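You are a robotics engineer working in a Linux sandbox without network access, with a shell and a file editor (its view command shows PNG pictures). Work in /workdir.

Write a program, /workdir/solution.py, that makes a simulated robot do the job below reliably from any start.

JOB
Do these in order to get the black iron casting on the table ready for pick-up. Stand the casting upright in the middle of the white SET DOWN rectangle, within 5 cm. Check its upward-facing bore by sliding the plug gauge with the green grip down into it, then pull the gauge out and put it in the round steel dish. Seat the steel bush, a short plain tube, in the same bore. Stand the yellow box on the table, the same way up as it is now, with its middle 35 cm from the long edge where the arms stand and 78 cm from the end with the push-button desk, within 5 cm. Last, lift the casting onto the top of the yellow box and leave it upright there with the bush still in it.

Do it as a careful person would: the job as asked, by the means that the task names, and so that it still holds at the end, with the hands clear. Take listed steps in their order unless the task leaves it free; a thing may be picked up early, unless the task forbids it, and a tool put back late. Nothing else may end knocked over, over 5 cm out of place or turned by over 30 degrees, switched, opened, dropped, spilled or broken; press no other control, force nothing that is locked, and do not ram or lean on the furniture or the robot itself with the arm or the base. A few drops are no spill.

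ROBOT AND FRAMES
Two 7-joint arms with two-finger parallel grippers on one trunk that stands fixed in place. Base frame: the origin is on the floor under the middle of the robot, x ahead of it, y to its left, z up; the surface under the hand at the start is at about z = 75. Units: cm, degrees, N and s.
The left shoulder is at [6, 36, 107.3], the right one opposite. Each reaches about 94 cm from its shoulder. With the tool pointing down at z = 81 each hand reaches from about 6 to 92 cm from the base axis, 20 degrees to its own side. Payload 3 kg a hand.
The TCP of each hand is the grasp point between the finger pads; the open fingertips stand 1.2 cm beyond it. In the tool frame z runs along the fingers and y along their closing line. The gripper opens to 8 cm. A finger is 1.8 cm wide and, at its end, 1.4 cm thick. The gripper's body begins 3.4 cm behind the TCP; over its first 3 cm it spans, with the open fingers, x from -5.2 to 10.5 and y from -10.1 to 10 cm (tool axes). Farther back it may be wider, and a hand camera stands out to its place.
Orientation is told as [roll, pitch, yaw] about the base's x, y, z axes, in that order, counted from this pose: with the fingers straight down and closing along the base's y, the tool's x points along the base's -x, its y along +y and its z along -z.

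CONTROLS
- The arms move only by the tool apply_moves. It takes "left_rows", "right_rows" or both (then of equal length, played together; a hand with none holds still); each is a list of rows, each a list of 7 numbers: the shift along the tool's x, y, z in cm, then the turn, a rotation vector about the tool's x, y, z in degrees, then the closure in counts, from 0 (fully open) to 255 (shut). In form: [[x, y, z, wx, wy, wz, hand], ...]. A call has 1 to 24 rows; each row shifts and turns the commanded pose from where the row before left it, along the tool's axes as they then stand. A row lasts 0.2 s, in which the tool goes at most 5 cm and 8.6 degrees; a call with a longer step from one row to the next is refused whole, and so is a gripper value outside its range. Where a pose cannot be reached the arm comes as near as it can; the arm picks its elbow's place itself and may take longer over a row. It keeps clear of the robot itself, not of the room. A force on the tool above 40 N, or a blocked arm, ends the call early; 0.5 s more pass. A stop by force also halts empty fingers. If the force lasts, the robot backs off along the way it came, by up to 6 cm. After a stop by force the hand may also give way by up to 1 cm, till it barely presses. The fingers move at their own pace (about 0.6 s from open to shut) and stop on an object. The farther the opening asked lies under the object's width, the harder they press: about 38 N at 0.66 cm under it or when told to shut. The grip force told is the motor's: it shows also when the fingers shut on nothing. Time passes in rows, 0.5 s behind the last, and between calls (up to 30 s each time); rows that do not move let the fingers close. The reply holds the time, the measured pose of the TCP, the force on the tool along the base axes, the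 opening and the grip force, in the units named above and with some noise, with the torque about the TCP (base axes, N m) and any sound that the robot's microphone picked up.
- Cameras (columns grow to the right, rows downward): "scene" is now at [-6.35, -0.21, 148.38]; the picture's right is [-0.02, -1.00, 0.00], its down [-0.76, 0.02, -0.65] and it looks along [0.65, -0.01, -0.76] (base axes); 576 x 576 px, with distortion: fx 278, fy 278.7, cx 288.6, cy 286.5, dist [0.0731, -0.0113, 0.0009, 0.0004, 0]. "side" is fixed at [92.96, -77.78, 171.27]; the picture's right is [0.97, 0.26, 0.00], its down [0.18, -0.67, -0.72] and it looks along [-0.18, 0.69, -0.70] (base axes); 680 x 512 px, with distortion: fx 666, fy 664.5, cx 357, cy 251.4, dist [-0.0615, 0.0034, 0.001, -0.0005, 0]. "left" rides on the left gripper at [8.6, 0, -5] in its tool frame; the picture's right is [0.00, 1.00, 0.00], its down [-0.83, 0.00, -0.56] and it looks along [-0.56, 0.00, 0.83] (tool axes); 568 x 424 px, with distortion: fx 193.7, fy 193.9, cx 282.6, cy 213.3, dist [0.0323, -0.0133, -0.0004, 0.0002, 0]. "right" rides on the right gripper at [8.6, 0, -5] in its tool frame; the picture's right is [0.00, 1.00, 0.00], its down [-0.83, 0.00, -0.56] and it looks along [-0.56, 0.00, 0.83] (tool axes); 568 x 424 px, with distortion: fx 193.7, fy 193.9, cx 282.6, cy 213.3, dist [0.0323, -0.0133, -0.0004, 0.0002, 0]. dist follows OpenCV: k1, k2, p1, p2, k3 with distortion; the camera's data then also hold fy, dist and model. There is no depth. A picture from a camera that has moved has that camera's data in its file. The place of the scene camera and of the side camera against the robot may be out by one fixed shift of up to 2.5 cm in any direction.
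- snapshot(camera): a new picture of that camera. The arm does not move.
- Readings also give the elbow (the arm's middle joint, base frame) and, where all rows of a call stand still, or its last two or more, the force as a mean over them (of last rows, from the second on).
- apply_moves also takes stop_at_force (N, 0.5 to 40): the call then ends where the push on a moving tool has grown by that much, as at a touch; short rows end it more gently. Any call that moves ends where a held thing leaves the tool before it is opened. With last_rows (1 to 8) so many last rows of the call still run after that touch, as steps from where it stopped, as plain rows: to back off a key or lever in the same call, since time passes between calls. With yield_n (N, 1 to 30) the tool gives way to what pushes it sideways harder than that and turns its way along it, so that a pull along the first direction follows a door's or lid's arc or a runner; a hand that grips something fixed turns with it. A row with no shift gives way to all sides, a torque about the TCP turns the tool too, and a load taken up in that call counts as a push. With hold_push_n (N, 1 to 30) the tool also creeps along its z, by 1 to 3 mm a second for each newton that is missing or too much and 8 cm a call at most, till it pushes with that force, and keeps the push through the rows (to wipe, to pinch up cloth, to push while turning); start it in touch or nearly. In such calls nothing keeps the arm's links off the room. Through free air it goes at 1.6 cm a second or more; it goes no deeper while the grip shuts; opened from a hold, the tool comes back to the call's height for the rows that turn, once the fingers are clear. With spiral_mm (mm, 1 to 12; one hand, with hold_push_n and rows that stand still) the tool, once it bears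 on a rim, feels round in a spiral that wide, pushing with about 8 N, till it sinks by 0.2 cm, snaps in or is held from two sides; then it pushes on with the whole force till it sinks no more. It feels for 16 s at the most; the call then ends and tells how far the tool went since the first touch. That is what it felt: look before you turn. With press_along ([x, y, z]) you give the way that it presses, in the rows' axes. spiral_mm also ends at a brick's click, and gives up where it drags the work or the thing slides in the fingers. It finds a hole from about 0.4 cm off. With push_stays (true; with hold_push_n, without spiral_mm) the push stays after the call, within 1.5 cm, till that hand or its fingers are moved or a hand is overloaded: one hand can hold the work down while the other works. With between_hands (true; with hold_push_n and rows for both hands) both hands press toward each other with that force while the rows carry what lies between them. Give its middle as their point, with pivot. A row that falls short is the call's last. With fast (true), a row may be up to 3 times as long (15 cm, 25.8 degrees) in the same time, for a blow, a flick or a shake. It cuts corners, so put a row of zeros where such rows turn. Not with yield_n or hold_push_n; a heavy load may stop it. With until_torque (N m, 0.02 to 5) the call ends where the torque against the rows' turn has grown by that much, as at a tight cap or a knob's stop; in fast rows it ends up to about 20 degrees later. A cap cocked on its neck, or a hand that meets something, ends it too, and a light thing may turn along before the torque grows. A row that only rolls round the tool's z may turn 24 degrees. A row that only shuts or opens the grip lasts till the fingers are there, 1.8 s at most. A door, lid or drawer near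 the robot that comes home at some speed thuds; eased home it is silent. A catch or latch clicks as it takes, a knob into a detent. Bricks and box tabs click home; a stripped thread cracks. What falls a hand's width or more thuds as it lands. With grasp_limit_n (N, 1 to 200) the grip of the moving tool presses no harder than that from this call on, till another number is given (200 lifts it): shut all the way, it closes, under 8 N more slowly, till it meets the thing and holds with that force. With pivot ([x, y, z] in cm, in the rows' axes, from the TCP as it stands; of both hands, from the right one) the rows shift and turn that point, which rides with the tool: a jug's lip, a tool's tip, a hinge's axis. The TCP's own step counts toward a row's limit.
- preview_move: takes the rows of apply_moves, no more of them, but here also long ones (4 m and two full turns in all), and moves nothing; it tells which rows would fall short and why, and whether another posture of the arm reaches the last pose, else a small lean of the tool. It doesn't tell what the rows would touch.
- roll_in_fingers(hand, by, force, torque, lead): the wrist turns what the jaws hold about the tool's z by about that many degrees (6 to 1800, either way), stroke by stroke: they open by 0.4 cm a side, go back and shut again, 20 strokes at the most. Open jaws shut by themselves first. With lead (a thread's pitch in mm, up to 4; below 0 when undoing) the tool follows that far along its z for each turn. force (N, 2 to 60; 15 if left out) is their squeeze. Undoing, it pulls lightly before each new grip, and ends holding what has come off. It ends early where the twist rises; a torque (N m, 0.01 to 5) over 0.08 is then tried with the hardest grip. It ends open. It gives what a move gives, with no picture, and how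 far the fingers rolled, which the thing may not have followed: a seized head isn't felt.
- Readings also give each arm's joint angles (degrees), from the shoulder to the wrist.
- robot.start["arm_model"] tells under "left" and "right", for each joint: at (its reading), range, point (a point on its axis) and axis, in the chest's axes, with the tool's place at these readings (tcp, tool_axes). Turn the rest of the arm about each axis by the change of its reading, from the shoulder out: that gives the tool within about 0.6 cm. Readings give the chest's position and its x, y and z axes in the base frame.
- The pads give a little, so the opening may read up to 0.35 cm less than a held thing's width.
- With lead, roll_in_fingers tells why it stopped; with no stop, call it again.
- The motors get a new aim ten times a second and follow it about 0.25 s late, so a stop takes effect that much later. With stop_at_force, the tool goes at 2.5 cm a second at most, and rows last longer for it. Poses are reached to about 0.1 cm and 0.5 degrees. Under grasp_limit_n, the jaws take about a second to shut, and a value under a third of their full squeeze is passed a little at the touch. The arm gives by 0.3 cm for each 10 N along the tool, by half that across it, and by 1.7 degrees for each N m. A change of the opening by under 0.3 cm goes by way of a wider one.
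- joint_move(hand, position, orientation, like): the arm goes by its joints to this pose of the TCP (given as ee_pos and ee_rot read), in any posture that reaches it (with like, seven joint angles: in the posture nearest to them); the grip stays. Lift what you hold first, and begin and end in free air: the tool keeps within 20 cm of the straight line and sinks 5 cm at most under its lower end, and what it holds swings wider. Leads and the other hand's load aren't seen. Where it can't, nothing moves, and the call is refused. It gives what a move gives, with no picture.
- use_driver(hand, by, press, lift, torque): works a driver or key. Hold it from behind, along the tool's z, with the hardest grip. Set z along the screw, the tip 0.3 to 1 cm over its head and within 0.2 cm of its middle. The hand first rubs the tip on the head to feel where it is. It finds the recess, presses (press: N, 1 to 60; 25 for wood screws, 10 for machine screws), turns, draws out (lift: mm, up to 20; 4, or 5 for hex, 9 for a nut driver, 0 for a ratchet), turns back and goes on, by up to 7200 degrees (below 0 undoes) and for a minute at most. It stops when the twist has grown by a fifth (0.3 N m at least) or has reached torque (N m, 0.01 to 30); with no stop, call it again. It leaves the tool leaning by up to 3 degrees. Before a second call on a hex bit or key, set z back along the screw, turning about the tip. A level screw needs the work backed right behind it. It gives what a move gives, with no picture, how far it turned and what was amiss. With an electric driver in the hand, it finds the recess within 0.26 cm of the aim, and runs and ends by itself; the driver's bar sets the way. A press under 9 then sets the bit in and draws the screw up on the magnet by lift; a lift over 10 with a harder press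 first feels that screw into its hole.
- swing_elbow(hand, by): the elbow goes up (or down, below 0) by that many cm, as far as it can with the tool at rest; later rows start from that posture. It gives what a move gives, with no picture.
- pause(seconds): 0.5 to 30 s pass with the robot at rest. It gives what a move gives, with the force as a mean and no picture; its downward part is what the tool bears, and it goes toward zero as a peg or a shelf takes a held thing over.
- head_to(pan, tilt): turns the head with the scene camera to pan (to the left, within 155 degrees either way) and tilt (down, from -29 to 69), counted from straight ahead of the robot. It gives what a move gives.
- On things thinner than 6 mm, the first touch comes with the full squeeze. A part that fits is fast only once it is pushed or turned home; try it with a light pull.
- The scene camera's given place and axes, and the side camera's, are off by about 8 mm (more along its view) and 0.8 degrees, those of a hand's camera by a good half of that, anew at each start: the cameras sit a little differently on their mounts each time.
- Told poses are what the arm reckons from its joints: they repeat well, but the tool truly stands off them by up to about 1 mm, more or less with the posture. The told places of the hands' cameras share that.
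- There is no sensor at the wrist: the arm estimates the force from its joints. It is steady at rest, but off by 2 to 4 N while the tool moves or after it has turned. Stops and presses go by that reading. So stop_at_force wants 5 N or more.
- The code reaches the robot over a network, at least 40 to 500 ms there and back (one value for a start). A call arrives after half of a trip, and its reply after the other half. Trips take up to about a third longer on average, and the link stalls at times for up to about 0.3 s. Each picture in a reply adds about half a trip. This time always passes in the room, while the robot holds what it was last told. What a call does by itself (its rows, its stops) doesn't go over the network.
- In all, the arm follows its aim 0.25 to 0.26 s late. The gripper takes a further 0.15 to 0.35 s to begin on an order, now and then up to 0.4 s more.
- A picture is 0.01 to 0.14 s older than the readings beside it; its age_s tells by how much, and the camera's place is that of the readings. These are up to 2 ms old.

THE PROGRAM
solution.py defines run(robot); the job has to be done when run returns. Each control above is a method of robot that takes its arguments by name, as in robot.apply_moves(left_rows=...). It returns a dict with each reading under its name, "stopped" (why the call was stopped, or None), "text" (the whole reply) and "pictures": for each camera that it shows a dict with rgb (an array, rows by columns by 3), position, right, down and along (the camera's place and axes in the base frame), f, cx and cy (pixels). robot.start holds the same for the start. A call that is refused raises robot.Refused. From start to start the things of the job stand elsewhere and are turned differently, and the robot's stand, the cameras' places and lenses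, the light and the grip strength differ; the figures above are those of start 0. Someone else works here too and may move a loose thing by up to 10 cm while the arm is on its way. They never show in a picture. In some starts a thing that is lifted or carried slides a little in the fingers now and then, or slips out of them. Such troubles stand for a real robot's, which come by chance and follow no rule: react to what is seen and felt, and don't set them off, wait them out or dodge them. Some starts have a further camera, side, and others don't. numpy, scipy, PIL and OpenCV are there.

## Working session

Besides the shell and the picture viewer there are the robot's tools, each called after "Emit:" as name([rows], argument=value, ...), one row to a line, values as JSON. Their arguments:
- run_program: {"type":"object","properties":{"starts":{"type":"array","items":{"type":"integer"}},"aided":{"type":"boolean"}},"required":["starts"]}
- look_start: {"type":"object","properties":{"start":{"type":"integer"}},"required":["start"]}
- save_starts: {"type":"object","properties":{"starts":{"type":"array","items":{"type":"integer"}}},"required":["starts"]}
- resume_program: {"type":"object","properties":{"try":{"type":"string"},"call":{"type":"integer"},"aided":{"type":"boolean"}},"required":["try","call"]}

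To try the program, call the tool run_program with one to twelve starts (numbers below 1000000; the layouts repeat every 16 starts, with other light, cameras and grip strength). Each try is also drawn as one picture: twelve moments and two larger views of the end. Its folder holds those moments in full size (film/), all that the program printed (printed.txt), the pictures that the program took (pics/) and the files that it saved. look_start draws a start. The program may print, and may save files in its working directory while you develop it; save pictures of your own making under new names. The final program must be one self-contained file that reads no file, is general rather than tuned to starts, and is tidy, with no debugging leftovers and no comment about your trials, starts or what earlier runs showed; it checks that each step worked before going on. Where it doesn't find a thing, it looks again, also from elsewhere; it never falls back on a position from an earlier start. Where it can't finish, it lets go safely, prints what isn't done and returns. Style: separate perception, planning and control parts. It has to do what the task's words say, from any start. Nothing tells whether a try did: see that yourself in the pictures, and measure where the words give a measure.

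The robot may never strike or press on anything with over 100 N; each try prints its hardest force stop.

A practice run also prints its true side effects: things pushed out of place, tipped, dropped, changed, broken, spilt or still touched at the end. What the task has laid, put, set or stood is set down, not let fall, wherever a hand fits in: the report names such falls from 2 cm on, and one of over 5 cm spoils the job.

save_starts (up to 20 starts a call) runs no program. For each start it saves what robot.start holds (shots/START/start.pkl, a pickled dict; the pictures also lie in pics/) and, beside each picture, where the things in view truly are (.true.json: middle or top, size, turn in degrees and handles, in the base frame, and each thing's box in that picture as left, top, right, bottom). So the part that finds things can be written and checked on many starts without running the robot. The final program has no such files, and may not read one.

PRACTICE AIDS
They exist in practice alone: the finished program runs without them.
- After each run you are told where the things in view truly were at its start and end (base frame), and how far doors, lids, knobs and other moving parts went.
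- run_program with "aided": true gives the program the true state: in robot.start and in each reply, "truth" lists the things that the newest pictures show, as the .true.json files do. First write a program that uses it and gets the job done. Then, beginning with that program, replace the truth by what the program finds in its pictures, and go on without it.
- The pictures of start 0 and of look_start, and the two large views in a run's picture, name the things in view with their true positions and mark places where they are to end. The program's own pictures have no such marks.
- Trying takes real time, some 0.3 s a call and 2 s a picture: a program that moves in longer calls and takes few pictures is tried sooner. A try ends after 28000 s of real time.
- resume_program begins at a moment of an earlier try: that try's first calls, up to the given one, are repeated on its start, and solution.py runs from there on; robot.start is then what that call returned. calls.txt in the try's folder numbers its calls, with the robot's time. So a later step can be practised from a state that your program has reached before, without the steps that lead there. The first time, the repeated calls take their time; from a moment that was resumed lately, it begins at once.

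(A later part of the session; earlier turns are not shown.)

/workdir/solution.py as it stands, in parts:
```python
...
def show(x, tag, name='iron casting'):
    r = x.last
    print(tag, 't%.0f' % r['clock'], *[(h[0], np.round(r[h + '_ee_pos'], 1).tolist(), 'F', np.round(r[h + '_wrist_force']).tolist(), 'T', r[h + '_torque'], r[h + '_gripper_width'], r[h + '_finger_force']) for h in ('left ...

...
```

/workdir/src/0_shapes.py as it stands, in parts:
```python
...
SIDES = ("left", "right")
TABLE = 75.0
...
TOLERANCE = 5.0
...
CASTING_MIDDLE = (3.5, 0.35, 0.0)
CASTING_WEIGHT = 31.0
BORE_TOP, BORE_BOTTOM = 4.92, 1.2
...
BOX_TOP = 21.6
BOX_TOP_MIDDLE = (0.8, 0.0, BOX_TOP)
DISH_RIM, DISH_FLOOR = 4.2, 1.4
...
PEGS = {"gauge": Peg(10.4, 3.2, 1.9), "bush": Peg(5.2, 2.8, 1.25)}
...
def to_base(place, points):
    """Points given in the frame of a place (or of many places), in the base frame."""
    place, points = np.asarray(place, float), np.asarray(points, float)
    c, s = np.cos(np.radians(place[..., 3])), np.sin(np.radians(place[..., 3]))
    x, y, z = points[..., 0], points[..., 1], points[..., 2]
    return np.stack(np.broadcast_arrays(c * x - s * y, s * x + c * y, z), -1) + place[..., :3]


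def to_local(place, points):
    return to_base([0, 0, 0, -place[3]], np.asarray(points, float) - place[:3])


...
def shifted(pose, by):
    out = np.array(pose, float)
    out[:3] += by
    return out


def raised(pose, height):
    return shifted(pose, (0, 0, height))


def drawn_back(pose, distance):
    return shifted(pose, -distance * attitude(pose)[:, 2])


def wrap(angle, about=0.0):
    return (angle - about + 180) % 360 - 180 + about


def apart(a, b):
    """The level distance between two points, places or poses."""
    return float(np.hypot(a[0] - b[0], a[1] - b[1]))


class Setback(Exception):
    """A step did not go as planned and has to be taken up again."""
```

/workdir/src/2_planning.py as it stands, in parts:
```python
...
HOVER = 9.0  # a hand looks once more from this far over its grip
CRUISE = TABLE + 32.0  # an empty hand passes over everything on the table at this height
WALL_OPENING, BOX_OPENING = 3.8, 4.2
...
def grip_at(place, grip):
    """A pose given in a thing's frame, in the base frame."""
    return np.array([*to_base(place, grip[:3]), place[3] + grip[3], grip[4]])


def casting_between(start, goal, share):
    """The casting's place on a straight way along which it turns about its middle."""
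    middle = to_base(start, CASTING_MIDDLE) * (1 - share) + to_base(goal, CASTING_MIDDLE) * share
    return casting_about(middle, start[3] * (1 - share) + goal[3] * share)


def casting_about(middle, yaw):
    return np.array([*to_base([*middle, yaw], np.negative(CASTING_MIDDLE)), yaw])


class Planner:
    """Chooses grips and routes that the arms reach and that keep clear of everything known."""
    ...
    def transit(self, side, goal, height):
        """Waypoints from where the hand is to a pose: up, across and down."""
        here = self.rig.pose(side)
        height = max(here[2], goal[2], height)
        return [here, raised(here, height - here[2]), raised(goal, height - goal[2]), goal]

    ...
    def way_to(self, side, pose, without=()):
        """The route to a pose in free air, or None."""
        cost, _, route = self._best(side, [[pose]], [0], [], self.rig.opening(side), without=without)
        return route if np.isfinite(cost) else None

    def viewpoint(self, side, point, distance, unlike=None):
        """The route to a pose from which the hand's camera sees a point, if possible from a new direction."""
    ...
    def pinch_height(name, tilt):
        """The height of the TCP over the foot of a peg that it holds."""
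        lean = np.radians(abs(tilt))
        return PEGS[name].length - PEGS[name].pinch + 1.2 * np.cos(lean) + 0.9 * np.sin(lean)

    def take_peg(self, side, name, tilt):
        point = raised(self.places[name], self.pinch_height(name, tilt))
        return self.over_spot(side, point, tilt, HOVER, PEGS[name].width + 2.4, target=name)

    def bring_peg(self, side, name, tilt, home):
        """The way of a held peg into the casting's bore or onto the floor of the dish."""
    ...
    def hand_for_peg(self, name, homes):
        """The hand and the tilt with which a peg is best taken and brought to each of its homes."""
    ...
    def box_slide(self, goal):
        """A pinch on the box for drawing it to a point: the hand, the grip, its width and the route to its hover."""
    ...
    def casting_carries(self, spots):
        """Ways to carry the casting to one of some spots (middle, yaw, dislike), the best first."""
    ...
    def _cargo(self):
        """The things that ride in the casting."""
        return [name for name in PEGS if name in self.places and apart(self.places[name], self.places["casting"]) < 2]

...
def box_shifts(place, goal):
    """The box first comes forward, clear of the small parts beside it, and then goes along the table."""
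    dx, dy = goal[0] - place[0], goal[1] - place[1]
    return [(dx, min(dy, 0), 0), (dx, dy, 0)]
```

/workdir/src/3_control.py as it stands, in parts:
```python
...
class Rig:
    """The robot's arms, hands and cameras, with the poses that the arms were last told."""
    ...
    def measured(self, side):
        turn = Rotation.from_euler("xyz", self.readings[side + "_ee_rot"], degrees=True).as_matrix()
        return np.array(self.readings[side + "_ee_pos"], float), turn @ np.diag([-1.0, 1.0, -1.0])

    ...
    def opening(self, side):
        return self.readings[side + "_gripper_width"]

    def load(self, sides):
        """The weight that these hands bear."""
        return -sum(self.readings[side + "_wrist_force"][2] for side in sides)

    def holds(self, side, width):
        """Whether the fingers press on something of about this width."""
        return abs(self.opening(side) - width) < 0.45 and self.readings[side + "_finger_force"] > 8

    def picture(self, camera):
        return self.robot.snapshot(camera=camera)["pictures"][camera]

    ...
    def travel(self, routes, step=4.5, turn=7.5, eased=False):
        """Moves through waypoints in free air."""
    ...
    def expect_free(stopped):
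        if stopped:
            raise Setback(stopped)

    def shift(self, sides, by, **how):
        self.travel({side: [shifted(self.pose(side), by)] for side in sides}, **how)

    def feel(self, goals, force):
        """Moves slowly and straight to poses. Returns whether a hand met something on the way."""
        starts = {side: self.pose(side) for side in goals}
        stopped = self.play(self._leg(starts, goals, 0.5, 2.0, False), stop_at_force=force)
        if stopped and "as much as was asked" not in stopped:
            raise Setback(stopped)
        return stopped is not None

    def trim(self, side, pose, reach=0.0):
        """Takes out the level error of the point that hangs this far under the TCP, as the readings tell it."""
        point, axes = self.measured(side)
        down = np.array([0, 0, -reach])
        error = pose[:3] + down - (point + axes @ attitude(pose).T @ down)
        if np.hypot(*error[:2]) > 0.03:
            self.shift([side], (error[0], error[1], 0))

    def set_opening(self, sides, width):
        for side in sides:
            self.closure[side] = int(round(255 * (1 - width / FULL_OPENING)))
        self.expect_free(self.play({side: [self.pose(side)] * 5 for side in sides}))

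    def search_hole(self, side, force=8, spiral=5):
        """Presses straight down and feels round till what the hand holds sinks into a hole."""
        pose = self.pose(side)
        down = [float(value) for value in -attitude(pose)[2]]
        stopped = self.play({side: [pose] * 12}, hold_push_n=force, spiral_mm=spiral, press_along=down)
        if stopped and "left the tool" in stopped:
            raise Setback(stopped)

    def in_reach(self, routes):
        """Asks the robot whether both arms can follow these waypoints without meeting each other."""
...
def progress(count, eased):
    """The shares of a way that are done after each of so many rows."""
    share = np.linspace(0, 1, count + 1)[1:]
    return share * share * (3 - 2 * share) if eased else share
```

```bash
cd /workdir/src; cat > 1_truth.py <<'E'

TRUE = {"casting": "iron casting", "gauge": "plug gauge", "bush": "steel bush", "dish": "steel parts dish", "box": "yellow box"}


class Eyes:
    def __init__(self, rig):
        self.rig = rig

    def take(self, camera):
        self.rig.picture(camera)
        return self.rig.truth

    def rough_area(self):
        t = {t["name"]: t for t in self.rig.robot.start["truth"]}["fixture table set-down area"]["top"]
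        return np.array([*t, 0.0])

    def calibrate(self, side, views, area):
        return area

    def box_goal(self, views, area):
        return area[:2] + (-1, -37)

    def find(self, name, views, near=None, level=TABLE):
        T = {t["name"]: t for v in views for t in v}
        t = T.get(TRUE[name])
        if t is None or t["tilt"] > 5:
            return None
        p = np.array([*t["centre"][:2], t["foot_top_z"][0], t["yaw"]])
        if abs(p[2] - level) > 0.6:
            return None
        p[2] = level
        if name == "casting":
            p = casting_about(p[:3], p[3])
            if "bore" in T:
                p[:2] = T["bore"]["top"][:2]
        return p

E
cat > 4_job.py <<'E'

# ======================================================================================================
# The job
# ======================================================================================================

PARKED = {"left": np.array([38.0, 30.0, 113.0, -30.0, 0.0]), "right": np.array([38.0, -34.0, 113.0, 30.0, 0.0])}
# Poses for the survey: x and y from the middle of the rectangle, yaw and tilt.
SURVEY = {"left": [(-14, 3, 70, 0), (-14, 0, 0, -10), (-8, -2, -90, 0), (-5, -5, -165, 0)],
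          "right": [(-14, -18, -45, 0), (-16, -22, 10, -5), (-10, -20, 90, 0), (-8, -15, 165, 0)]}
HEIGHTS = {"casting": BORE_TOP, "gauge": 8.0, "bush": 5.2, "dish": DISH_RIM, "box": BOX_TOP}
ATTEMPTS = 4


def other(side):
    return SIDES[1 - SIDES.index(side)]


class Job:
    def __init__(self, robot):
        self.rig = Rig(robot)
        self.eyes = Eyes(self.rig)
        self.places = {}
        self.planner = Planner(self.rig, self.places)
        self.box_goal = None
        self.held = None  # the name of the peg in a hand, and that hand

    # ---- looking ----

    def go(self, side, route):
        self.rig.travel({side: route})

    def park(self, *sides):
        for side in sides:
            if np.abs(self.rig.pose(side) - PARKED[side]).max() > 1:
                route = self.planner.way_to(side, PARKED[side])
                self.go(side, route or self.planner.transit(side, PARKED[side], CRUISE))

    def survey(self):
        area = self.places["area"] = self.eyes.rough_area()
        views = {}
        for side in SIDES[::-1]:
            self.park(other(side))
            views[side] = []
            arm = self.planner.arms[side]
            for dx, dy, yaw, tilt in SURVEY[side]:
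                out = area[:2] + (dx, dy) - arm.shoulder[:2]
                point = arm.shoulder[:2] + out * min(1, 68 / np.linalg.norm(out))
                route = self.planner.way_to(side, arm.pose([*point, CRUISE], yaw, tilt))
                if route:
                    self.go(side, route)
                    views[side].append(self.eyes.take(side))
            self.places["area"] = self.eyes.calibrate(side, views[side], area)
        self.box_goal = self.eyes.box_goal(views["left"] + views["right"], self.places["area"])
        for name in HEIGHTS:
            place = self.eyes.find(name, views["left"] + views["right"])
            if place is None:
                raise Setback(f"the {name} is not to be seen")
            self.places[name] = place

    def look(self, name, side, level=TABLE):
        """Looks at a thing from two sides and notes its place."""
        point, views, yaw = raised(self.places[name], HEIGHTS[name])[:3], [], None
        for _ in range(2):
            cost, route = self.planner.viewpoint(side, point, 30 if name == "box" else 24, yaw)
            if np.isfinite(cost):
                self.go(side, route)
                views.append(self.eyes.take(side))
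                yaw = route[-1][3]
        place = self.eyes.find(name, views, self.places[name], level)
        if place is None:
            raise Setback(f"the {name} is not where it was")
        self.places[name] = place
        return place

    def glance(self, name, side):
        """Looks at a thing from where the hand is. Notes its place and tells whether it has stayed there."""
        before = self.places[name]
        place = self.eyes.find(name, [self.eyes.take(side)], before, before[2])
        if place is None:
            self.look(name, side, before[2])
            return False
        place[3] = wrap(place[3], before[3])
        self.places[name] = place
        return apart(place, before) < 1.0 and (name not in ("casting", "box") or abs(place[3] - before[3]) < 5)

    # ---- the casting ----

    def carry_casting(self, spots):
        rig = self.rig
        for _ in range(ATTEMPTS):
            carry = next((each for each in self.planner.casting_carries(spots)[:6] if rig.in_reach(each.routes)), None)
            if carry is None:
                raise Setback("the two hands cannot carry the casting there")
            rig.set_opening(SIDES, WALL_OPENING)
            rig.travel(carry.lead_in)
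            seen = {}
            for side in SIDES:
                if self.glance("casting", side):
                    seen[side] = self.places["casting"]
                else:
                    break
            if len(seen) == 2:
                break
            rig.travel({side: [drawn_back(rig.pose(side), 10)] for side in SIDES})
        else:
            raise Setback("the casting does not stay in its place")
        grips = {side: grip_at(seen[side], carry.grips[side]) for side in SIDES}
        start = self.places["casting"] = (seen["left"] + seen["right"]) / 2
        rig.travel({side: [raised(grips[side], HOVER), raised(grips[side], 6.5)] for side in SIDES}, step=2)
        if rig.feel(grips, 9):
            raise Setback("a hand met something on its way down to the casting")
        rig.set_opening(SIDES, 0)
        if not all(rig.holds(side, 1.75) for side in SIDES):
            raise Setback("the fingers missed the casting's walls")
        grips = {side: np.array([*to_local(start, pose[:3]), pose[3] - start[3], pose[4]])
                 for side, pose in grips.items()}
        self.move_casting(grips, raised(start, 2), 0.6)
        if rig.load(SIDES) < 0.7 * CASTING_WEIGHT:
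            raise Setback("the casting did not come up")
        self.move_casting(grips, raised(start, carry.height - start[2]))
        self.move_casting(grips, raised(carry.goal, carry.height - carry.goal[2]))
        self.move_casting(grips, raised(carry.goal, 1.5))
        self.set_casting_down(3.0)
        self.places["casting"] = carry.goal
        self.leave_casting()

    def move_casting(self, grips, goal, step=2.4):
        start, cargo = self.places["casting"], self.planner._cargo()
        way = max(np.linalg.norm(goal[:3] - start[:3]) / step, abs(goal[3] - start[3]) / 6)
        stations = [casting_between(start, goal, share) for share in progress(int(np.ceil(1.5 * way + 0.01)), True)]
        self.rig.expect_free(self.rig.play({side: [grip_at(place, grips[side]) for place in stations]
                                            for side in SIDES}))
        self.places["casting"] = goal
        for name in cargo:
            self.places[name] = raised(goal, BORE_BOTTOM)

    def set_casting_down(self, depth):
        """Lowers both hands till the casting's weight is off them."""
        rig = self.rig
        rig.feel({side: raised(rig.pose(side), -depth) for side in SIDES}, 8)
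        for _ in range(8):
            if rig.load(SIDES) < 8:
                return
            rig.shift(SIDES, (0, 0, -0.25), step=0.2)
        raise Setback("the casting found nothing to stand on")

    def leave_casting(self):
        rig = self.rig
        rig.set_opening(SIDES, WALL_OPENING - 0.6)
        hover = {side: raised(rig.pose(side), HOVER) for side in SIDES}
        rig.travel({side: [hover[side]] for side in SIDES}, step=2, eased=True)
        rig.travel({side: [drawn_back(hover[side], 8)] for side in SIDES})

    def casting_to_area(self):
        middle = self.places["area"][:3]
        toward = self.planner.arms["right"].shoulder - middle
        toward = np.array([*toward[:2], 0]) / np.hypot(*toward[:2])
        self.carry_casting([(middle + off * toward, yaw + flip, off / 2 + abs(yaw - 90) / 100)
                            for off in (0, 2.5) for yaw in (60, 90, 120) for flip in (0, 180)])
        self.park("right")
        if apart(to_base(self.look("casting", "left"), CASTING_MIDDLE), middle) > TOLERANCE - 1:
            raise Setback("the casting stands off the middle of the rectangle")

    def casting_to_box(self):
        box = self.places["box"]
        along = to_base([0, 0, 0, box[3]], (0, 1, 0))
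        along = along * np.sign(along @ (self.planner.arms["left"].shoulder - box[:3]))
        top = to_base(box, BOX_TOP_MIDDLE)
        self.carry_casting([(top + off * along, box[3] + 90 + turn + flip, off / 2 + abs(turn) / 30)
                            for off in (0, 2.5) for turn in (0, -30, 30, -60, 60, 90) for flip in (0, 180)])
        self.park("left")
        self.look("casting", "right", TABLE + BOX_TOP)

    # ---- the gauge and the bush ----

    def take(self, name, homes):
        """Takes a peg by its top, with the hand that can bring it to these homes."""
        rig, peg = self.rig, PEGS[name]
        if self.held and rig.holds(self.held[1], peg.width):
            return self.held[1]
        self.held = None
        self.park(*SIDES)
        for _ in range(ATTEMPTS):
            side, tilt = self.planner.hand_for_peg(name, homes)
            self.park(other(side))
            route = self.planner.take_peg(side, name, tilt)[1]
            rig.set_opening([side], peg.width + 2.4)
            self.go(side, route[:-1])
            if self.glance(name, side):
                break
        else:
            raise Setback(f"the {name} does not stay in its place")
        grip = np.array([*self.places[name][:2], *route[-1][2:]])
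        rig.travel({side: [raised(grip, HOVER), raised(grip, peg.pinch + 1.5)]}, step=3)
        rig.trim(side, raised(grip, peg.pinch + 1.5))
        if rig.feel({side: raised(rig.pose(side), -peg.pinch - 1.5)}, 8):
            raise Setback(f"the hand met something on its way down to the {name}")
        rig.set_opening([side], 0)
        if not rig.holds(side, peg.width):
            raise Setback(f"the fingers missed the {name}")
        self.held = name, side
        rig.shift([side], (0, 0, 12.5), step=3, eased=True)
        return side

    def bring(self, name, side, home):
        """Brings the held peg over its home and returns the pose at which its foot is at the home's foot level."""
        rig = self.rig
        for _ in range(ATTEMPTS):
            tilt = rig.pose(side)[4]
            cost, route = self.planner.bring_peg(side, name, tilt, home)
            if not np.isfinite(cost):
                raise Setback(f"the hand cannot bring the {name} to the {home}")
            rig.travel({side: route[:-1]}, step=4, eased=True)
            if self.glance(home, side):
                place = self.places[home]
                return np.array([*raised(place, self.planner.pinch_height(name, tilt))[:3], *route[-1][3:]])
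        raise Setback(f"the {home} does not stay in its place")

    def slide_into_bore(self, name, side):
        rig = self.rig
        level = self.bring(name, side, "casting")
        mouth = raised(level, BORE_TOP + 1.0)
        rig.travel({side: [raised(level, 12.5), mouth]}, step=3, eased=True)
        rig.trim(side, mouth, level[2] - TABLE)
        rig.feel({side: raised(rig.pose(side), BORE_BOTTOM - BORE_TOP - 1.6)}, 6)
        if rig.measured(side)[0][2] > level[2] + BORE_BOTTOM + 1.2:
            rig.search_hole(side)
        point = rig.measured(side)[0]
        if point[2] > level[2] + BORE_BOTTOM + 1.2 or apart(point, level) > 1.0:
            raise Setback(f"the {name} did not go down into the bore")

    def let_go(self):
        name, side = self.held
        self.rig.set_opening([side], PEGS[name].width + 0.9)
        self.held = None
        self.rig.shift([side], (0, 0, 11), step=2.5, eased=True)

    def check_bore(self):
        side = self.take("gauge", ["casting", "dish"])
        self.slide_into_bore("gauge", side)
        self.rig.shift([side], (0, 0, 4.5), step=0.8)
        self.rig.shift([side], (0, 0, 7), step=3, eased=True)

    def gauge_to_dish(self):
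        side = self.take("gauge", ["dish"])
        level = self.bring("gauge", side, "dish")
        self.rig.travel({side: [raised(level, 12.5), raised(level, DISH_FLOOR + 1.6)]}, step=3, eased=True)
        if not self.rig.feel({side: raised(level, DISH_FLOOR - 1.2)}, 6):
            raise Setback("the gauge did not meet the dish's floor")
        self.let_go()
        self.places["gauge"] = raised(self.places["dish"], DISH_FLOOR)
        self.look("gauge", side, TABLE + DISH_FLOOR)

    def seat_bush(self):
        side = self.take("bush", ["casting"])
        self.slide_into_bore("bush", side)
        self.let_go()
        self.places["bush"] = raised(self.places["casting"], BORE_BOTTOM)
        self.look("bush", side, TABLE + BORE_BOTTOM)

    # ---- the box ----

    def move_box(self):
        rig = self.rig
        self.park(*SIDES)
        self.look("box", "right")
        for _ in range(ATTEMPTS):
            side, grip, width, route = self.planner.box_slide(self.box_goal)
            self.park(other(side))
            rig.set_opening([side], BOX_OPENING)
            self.go(side, route)
            if self.glance("box", side):
                break
        else:
            raise Setback("the box does not stay in its place")
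        pose = grip_at(self.places["box"], grip)
        pose[3] = wrap(pose[3], route[-1][3])
        rig.travel({side: [drawn_back(pose, HOVER), drawn_back(pose, 4.5)]}, step=3)
        if rig.feel({side: pose}, 7):
            raise Setback("the hand met something on its way to the box")
        rig.set_opening([side], 0)
        if not rig.holds(side, width):
            raise Setback("the fingers missed the box")
        rig.travel({side: [shifted(pose, by) for by in box_shifts(self.places["box"], self.box_goal)]},
                   step=1.5, eased=True)
        self.places["box"][:2] = self.box_goal
        rig.set_opening([side], BOX_OPENING)
        rig.travel({side: [drawn_back(rig.pose(side), HOVER)]}, step=2)
        self.park("left")
        if apart(self.look("box", "right"), self.box_goal) > TOLERANCE / 2:
            raise Setback("the box stands off its place")
        self.park("right")

    # ---- the whole ----

    def do(self):
        for step in (self.survey, self.casting_to_area, self.check_bore, self.gauge_to_dish, self.seat_bush,
                     self.move_box, self.casting_to_box):
            step()
        self.park(*SIDES)


def run(robot):
    Job(robot).do()
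E
cat > 9_debug.py <<'E'


# ---------------- practice only ----------------
import pickle, time, traceback
SHOTS, STEP = [], ['']
np.set_printoptions(precision=2, suppress=True, linewidth=200)
_log = open('log.txt', 'w')
def log(*a):
    print(*a, file=_log, flush=True)

def _picture(self, camera):
    got = self.robot.snapshot(camera=camera)
    self.truth = got.get('truth')
    SHOTS.append(dict(cam=camera, pic=got['pictures'][camera], truth=self.truth, step=STEP[0], clock=self.readings['clock'], caller=[f.name for f in traceback.extract_stack()[-6:-1]],
                      pose=self.pose(camera) if camera in SIDES else None, opening=self.opening(camera) if camera in SIDES else None))
    return got['pictures'][camera]
Rig.picture = _picture

_play = Rig.play
def play(self, paths, **o):
    s = _play(self, paths, **o); r = self.readings
    log('   t%.0f' % r['clock'], traceback.extract_stack()[-2].name, *[(h[0], np.round(r[h + '_ee_pos'], 2).tolist(), np.round(self.pose(h)[3:]).tolist(), 'F', np.round(r[h + '_wrist_force']).astype(int).tolist(), 'w', r[h + '_gripper_width'], round(r[h + '_finger_force']), 'q', np.round(r[h + '_joint angles']).astype(int).tolist()) for h in paths], s or '')
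    if s and 'as much as was asked' not in s and 'it sank' not in s: print('  STOP t%.0f' % r['clock'], s[:110])
    return s
Rig.play = play

def _wrap(cls, name, show=None, loud=False):
    f = getattr(cls, name)
    def g(self, *a, **k):
        t = time.process_time()
        if loud: STEP[0] = name; log('STEP', name)
        r = f(self, *a, **k)
        log(name, [x for x in a if isinstance(x, (str, int, float))], '->', show(self, r) if show else r, '(%.1fs)' % (time.process_time() - t))
        return r
    setattr(cls, name, g)
for _n in ('survey', 'casting_to_area', 'check_bore', 'gauge_to_dish', 'seat_bush', 'move_box', 'casting_to_box'): _wrap(Job, _n, loud=True)
_wrap(Eyes, 'find'); _wrap(Rig, 'in_reach'); _wrap(Planner, 'hand_for_peg'); _wrap(Planner, 'box_slide', lambda s, r: r[:3])
_wrap(Planner, 'take_peg', lambda s, r: (round(float(r[0]), 2), r[1][-1])); _wrap(Planner, 'bring_peg', lambda s, r: (round(float(r[0]), 2), r[1][-1]))
_wrap(Planner, 'casting_carries', lambda s, r: (len(r), getattr(s, 'costs', None), r and (r[0].grips, r[0].height, r[0].goal)))

_run = run
def run(robot):
    try:
        _run(robot)
    except Setback as e:
        print('SETBACK in', STEP[0], e)
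    finally:
        pickle.dump(SHOTS, open('shots.pkl', 'wb'))
E
cd /workdir; cat > build.sh <<'E'
#!/bin/bash
cd /workdir/src
P=1_perception.py; [ "$1" = truth ] && P=1_truth.py
if [ "$1" = final ]; then cat 0_shapes.py $P 2_planning.py 3_control.py 4_job.py > ../solution.py
else cat 0_shapes.py $P 2_planning.py 3_control.py 4_job.py 9_debug.py > ../solution.py; fi
python -m py_compile ../solution.py
E
chmod +x build.sh; ./build.sh truth
```

```text
(no output)
```

Emit:
run_program(starts=[0], aided=true)

```text
start 0: the program ran to its end; ended at 36 s after 18 calls; force stops 0; side effects: none; picture: runs/014_start0/film.png
truly, at the start (base frame, cm): iron casting middle [43.8, -7.3, 79.9], turned -53.0 degrees; fixture table set-down area top [66.0, 12.0, 75.0], turned -180.0 degrees; plug gauge middle [46.2, 7.0, 80.2], turned 77.0 degrees; bore top [41.4, -4.7, 76.2], turned -53.0 degrees; steel parts dish middle [43.7, 25.0, 77.1], turned 170.0 degrees; steel bush middle [57.4, -18.4, 77.6], turned 65.0 degrees; yellow box middle [83.9, -29.7, 85.8], turned 89.0 degrees; fixture table top [88.0, -2.0, 75.0], turned -180.0 degrees
truly, at the end (base frame, cm): iron casting middle [43.8, -7.3, 79.9], turned -53.0 degrees; fixture table set-down area top [66.0, 12.0, 75.0], turned -180.0 degrees; plug gauge middle [46.2, 7.0, 80.2], turned 77.0 degrees; bore top [41.4, -4.7, 76.2], turned -53.0 degrees; steel parts dish middle [43.7, 25.0, 77.1], turned 170.0 degrees; steel bush middle [57.4, -18.4, 77.6], turned 65.0 degrees; yellow box middle [83.9, -29.7, 85.8], turned 89.0 degrees; fixture table top [88.0, -2.0, 75.0], turned -180.0 degrees; bush tray middle [87.5, 10.7, 76.1], turned -180.0 degrees; washer middle [80.0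, -14.3, 75.1], turned -180.0 degrees; sponge middle [91.5, -1.3, 76.6]; spanner middle [88.5, -8.6, 75.4], turned -177.0 degrees; outer green start button middle [62.5, 43.7, 81.8], slid to -0.0 (shut 0.0, open 0.4)
truly, parts that move: outer green start button slides from 0 (shut) to 4 (open) mm: -0 at the start, -0 to -0 on the way, -0 at the end; blue reset button slides from 0 (shut) to 4 (open) mm: -0 at the start, -0 to -0 on the way, -0 at the end; red emergency stop slides from 0 (shut) to 8 (open) mm: 0 at the start, 0 to 0 on the way, 0 at the end
SETBACK in casting_to_area the two hands cannot carry the casting there
```

```bash
cd /workdir; cat build.sh; wc -l src/*; cat src/0_shapes.py; cat src/1_truth.py
```

```text
#!/bin/bash
cd /workdir/src
P=1_perception.py; [ "$1" = truth ] && P=1_truth.py
if [ "$1" = final ]; then cat 0_shapes.py $P 2_planning.py 3_control.py 4_job.py > ../solution.py
else cat 0_shapes.py $P 2_planning.py 3_control.py 4_job.py 9_debug.py > ../solution.py; fi
python -m py_compile ../solution.py
  115 src/0_shapes.py
   37 src/1_truth.py
  396 src/2_planning.py
  146 src/3_control.py
  304 src/4_job.py
   48 src/9_debug.py
 1046 total
"""Get the iron casting ready for pick-up.

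The casting is heavier than one hand's payload, so both hands carry it, each by one of its long walls.
One hand takes the plug gauge and the bush by their tops and feels them into the bore. The yellow box
is pinched at a free edge and drawn to its place.

Lengths are in cm, angles in degrees, forces in N, all in the base frame unless said otherwise.
A *place* is [x, y, z, yaw] of a thing's foot. A *pose* is [x, y, z, yaw, tilt] of a TCP: the fingers
point down, lean by tilt toward the heading yaw, and close along the level line across that heading.
"""
import itertools
from dataclasses import dataclass

import cv2
import numpy as np
from scipy import ndimage, optimize
from scipy.spatial.transform import Rotation

# ======================================================================================================
# Shapes of the things, each in its own frame
# ======================================================================================================

SIDES = ("left", "right")
TABLE = 75.0
BOX_FROM_EDGE, BOX_FROM_END = 35.0, 78.0
TOLERANCE = 5.0

# Casting: the origin lies under the bore, x points to its closed end and y to its tall wall.
CASTING_MIDDLE = (3.5, 0.35, 0.0)
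CASTING_WEIGHT = 31.0
BORE_TOP, BORE_BOTTOM = 4.92, 1.2
TALL_WALL_GRIP, LOW_WALL_GRIP = (-0.3, 4.5, 8.4), (5.0, -3.5, 4.2)

# Box: the origin lies under its middle and its open side faces -x.
BOX_TOP = 21.6
BOX_TOP_MIDDLE = (0.8, 0.0, BOX_TOP)

DISH_RIM, DISH_FLOOR = 4.2, 1.4


@dataclass(frozen=True)
class Peg:
    """An upright cylinder that goes into the bore."""
    length: float
    width: float
    pinch: float  # how much of its upper end the fingers take


PEGS = {"gauge": Peg(10.4, 3.2, 1.9), "bush": Peg(5.2, 2.8, 1.25)}

# Solids are upright prisms: x from, x to, y from, y to, top, and a radius added round them.
SOLIDS = {
    "casting": [(-4.0, 11.0, -4.65, 5.35, 1.2, 0), (0, 0, 0, 0, BORE_TOP, 2.2), (-3.5, 7.5, -4.4, -2.6, 4.95, 0),
                (7.0, 10.8, -3.5, 5.2, 4.4, 0), (-2.2, 1.8, 3.7, 5.3, 9.9, 0), (1.8, 2.8, 3.7, 5.3, 9.2, 0),
                (2.8, 3.8, 3.7, 5.3, 8.2, 0), (3.8, 5.0, 3.7, 5.3, 7.3, 0), (5.0, 8.3, 3.7, 5.3, 6.2, 0),
                (-4.0, -2.9, 1.3, 4.9, 6.45, 0), (-4.0, -1.2, 0.5, 3.7, 5.7, 0)],
    "gauge": [(0, 0, 0, 0, 10.4, 1.6)],
    "bush": [(0, 0, 0, 0, 5.2, 1.4)],
    "dish": [(0, 0, 0, 0, DISH_RIM, 7.5)],
    "box": [(-6.4, 7.8, -12.5, 12.5, BOX_TOP, 0), (-7.8, -6.4, -12.5, -12.2, BOX_TOP, 0),
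            (-7.8, -6.4, 12.2, 12.5, BOX_TOP, 0)],
    # The furniture of the cell, from the middle of the rectangle: table, push-button desk, small parts,
    # the fences at both ends, the machine's low fixture and its tall parts.
    "area": [(-200, 200, -200, 200, 0, 0), (-8, 30, 26, 45, 10.5, 0), (13, 60, -17, 45, 3.3, 0),
             (-46, 200, 41, 200, 200, 0), (-46, 200, -200, -100, 200, 0), (19, 200, -200, -67, 14, 0),
             (35, 200, -200, -67, 200, 0), (48, 200, -200, 200, 200, 0)],
}


def to_base(place, points):
    """Points given in the frame of a place (or of many places), in the base frame."""
    place, points = np.asarray(place, float), np.asarray(points, float)
    c, s = np.cos(np.radians(place[..., 3])), np.sin(np.radians(place[..., 3]))
    x, y, z = points[..., 0], points[..., 1], points[..., 2]
    return np.stack(np.broadcast_arrays(c * x - s * y, s * x + c * y, z), -1) + place[..., :3]


def to_local(place, points):
    return to_base([0, 0, 0, -place[3]], np.asarray(points, float) - place[:3])


def attitude(poses):
    """The tool's axes, as columns, at one or many poses."""
    yaw, tilt = np.radians(poses[..., 3]), np.radians(poses[..., 4])
    c, s, ct, st = np.cos(yaw), np.sin(yaw), np.cos(tilt), np.sin(tilt)
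    return np.stack([np.stack([-ct * c, -ct * s, -st], -1), np.stack([-s, c, 0 * c], -1),
                     np.stack([st * c, st * s, -ct], -1)], -1)


def shifted(pose, by):
    out = np.array(pose, float)
    out[:3] += by
    return out


def raised(pose, height):
    return shifted(pose, (0, 0, height))


def drawn_back(pose, distance):
    return shifted(pose, -distance * attitude(pose)[:, 2])


def wrap(angle, about=0.0):
    return (angle - about + 180) % 360 - 180 + about


def apart(a, b):
    """The level distance between two points, places or poses."""
    return float(np.hypot(a[0] - b[0], a[1] - b[1]))


class Setback(Exception):
    """A step did not go as planned and has to be taken up again."""


TRUE = {"casting": "iron casting", "gauge": "plug gauge", "bush": "steel bush", "dish": "steel parts dish", "box": "yellow box"}


class Eyes:
    def __init__(self, rig):
        self.rig = rig

    def take(self, camera):
        self.rig.picture(camera)
        return self.rig.truth

    def rough_area(self):
        t = {t["name"]: t for t in self.rig.robot.start["truth"]}["fixture table set-down area"]["top"]
        return np.array([*t, 0.0])

    def calibrate(self, side, views, area):
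        return area

    def box_goal(self, views, area):
        return area[:2] + (-1, -37)

    def find(self, name, views, near=None, level=TABLE):
        T = {t["name"]: t for v in views for t in v}
        t = T.get(TRUE[name])
        if t is None or t["tilt"] > 5:
            return None
        p = np.array([*t["centre"][:2], t["foot_top_z"][0], t["yaw"]])
        if abs(p[2] - level) > 0.6:
            return None
        p[2] = level
        if name == "casting":
            p = casting_about(p[:3], p[3])
            if "bore" in T:
                p[:2] = T["bore"]["top"][:2]
        return p
```

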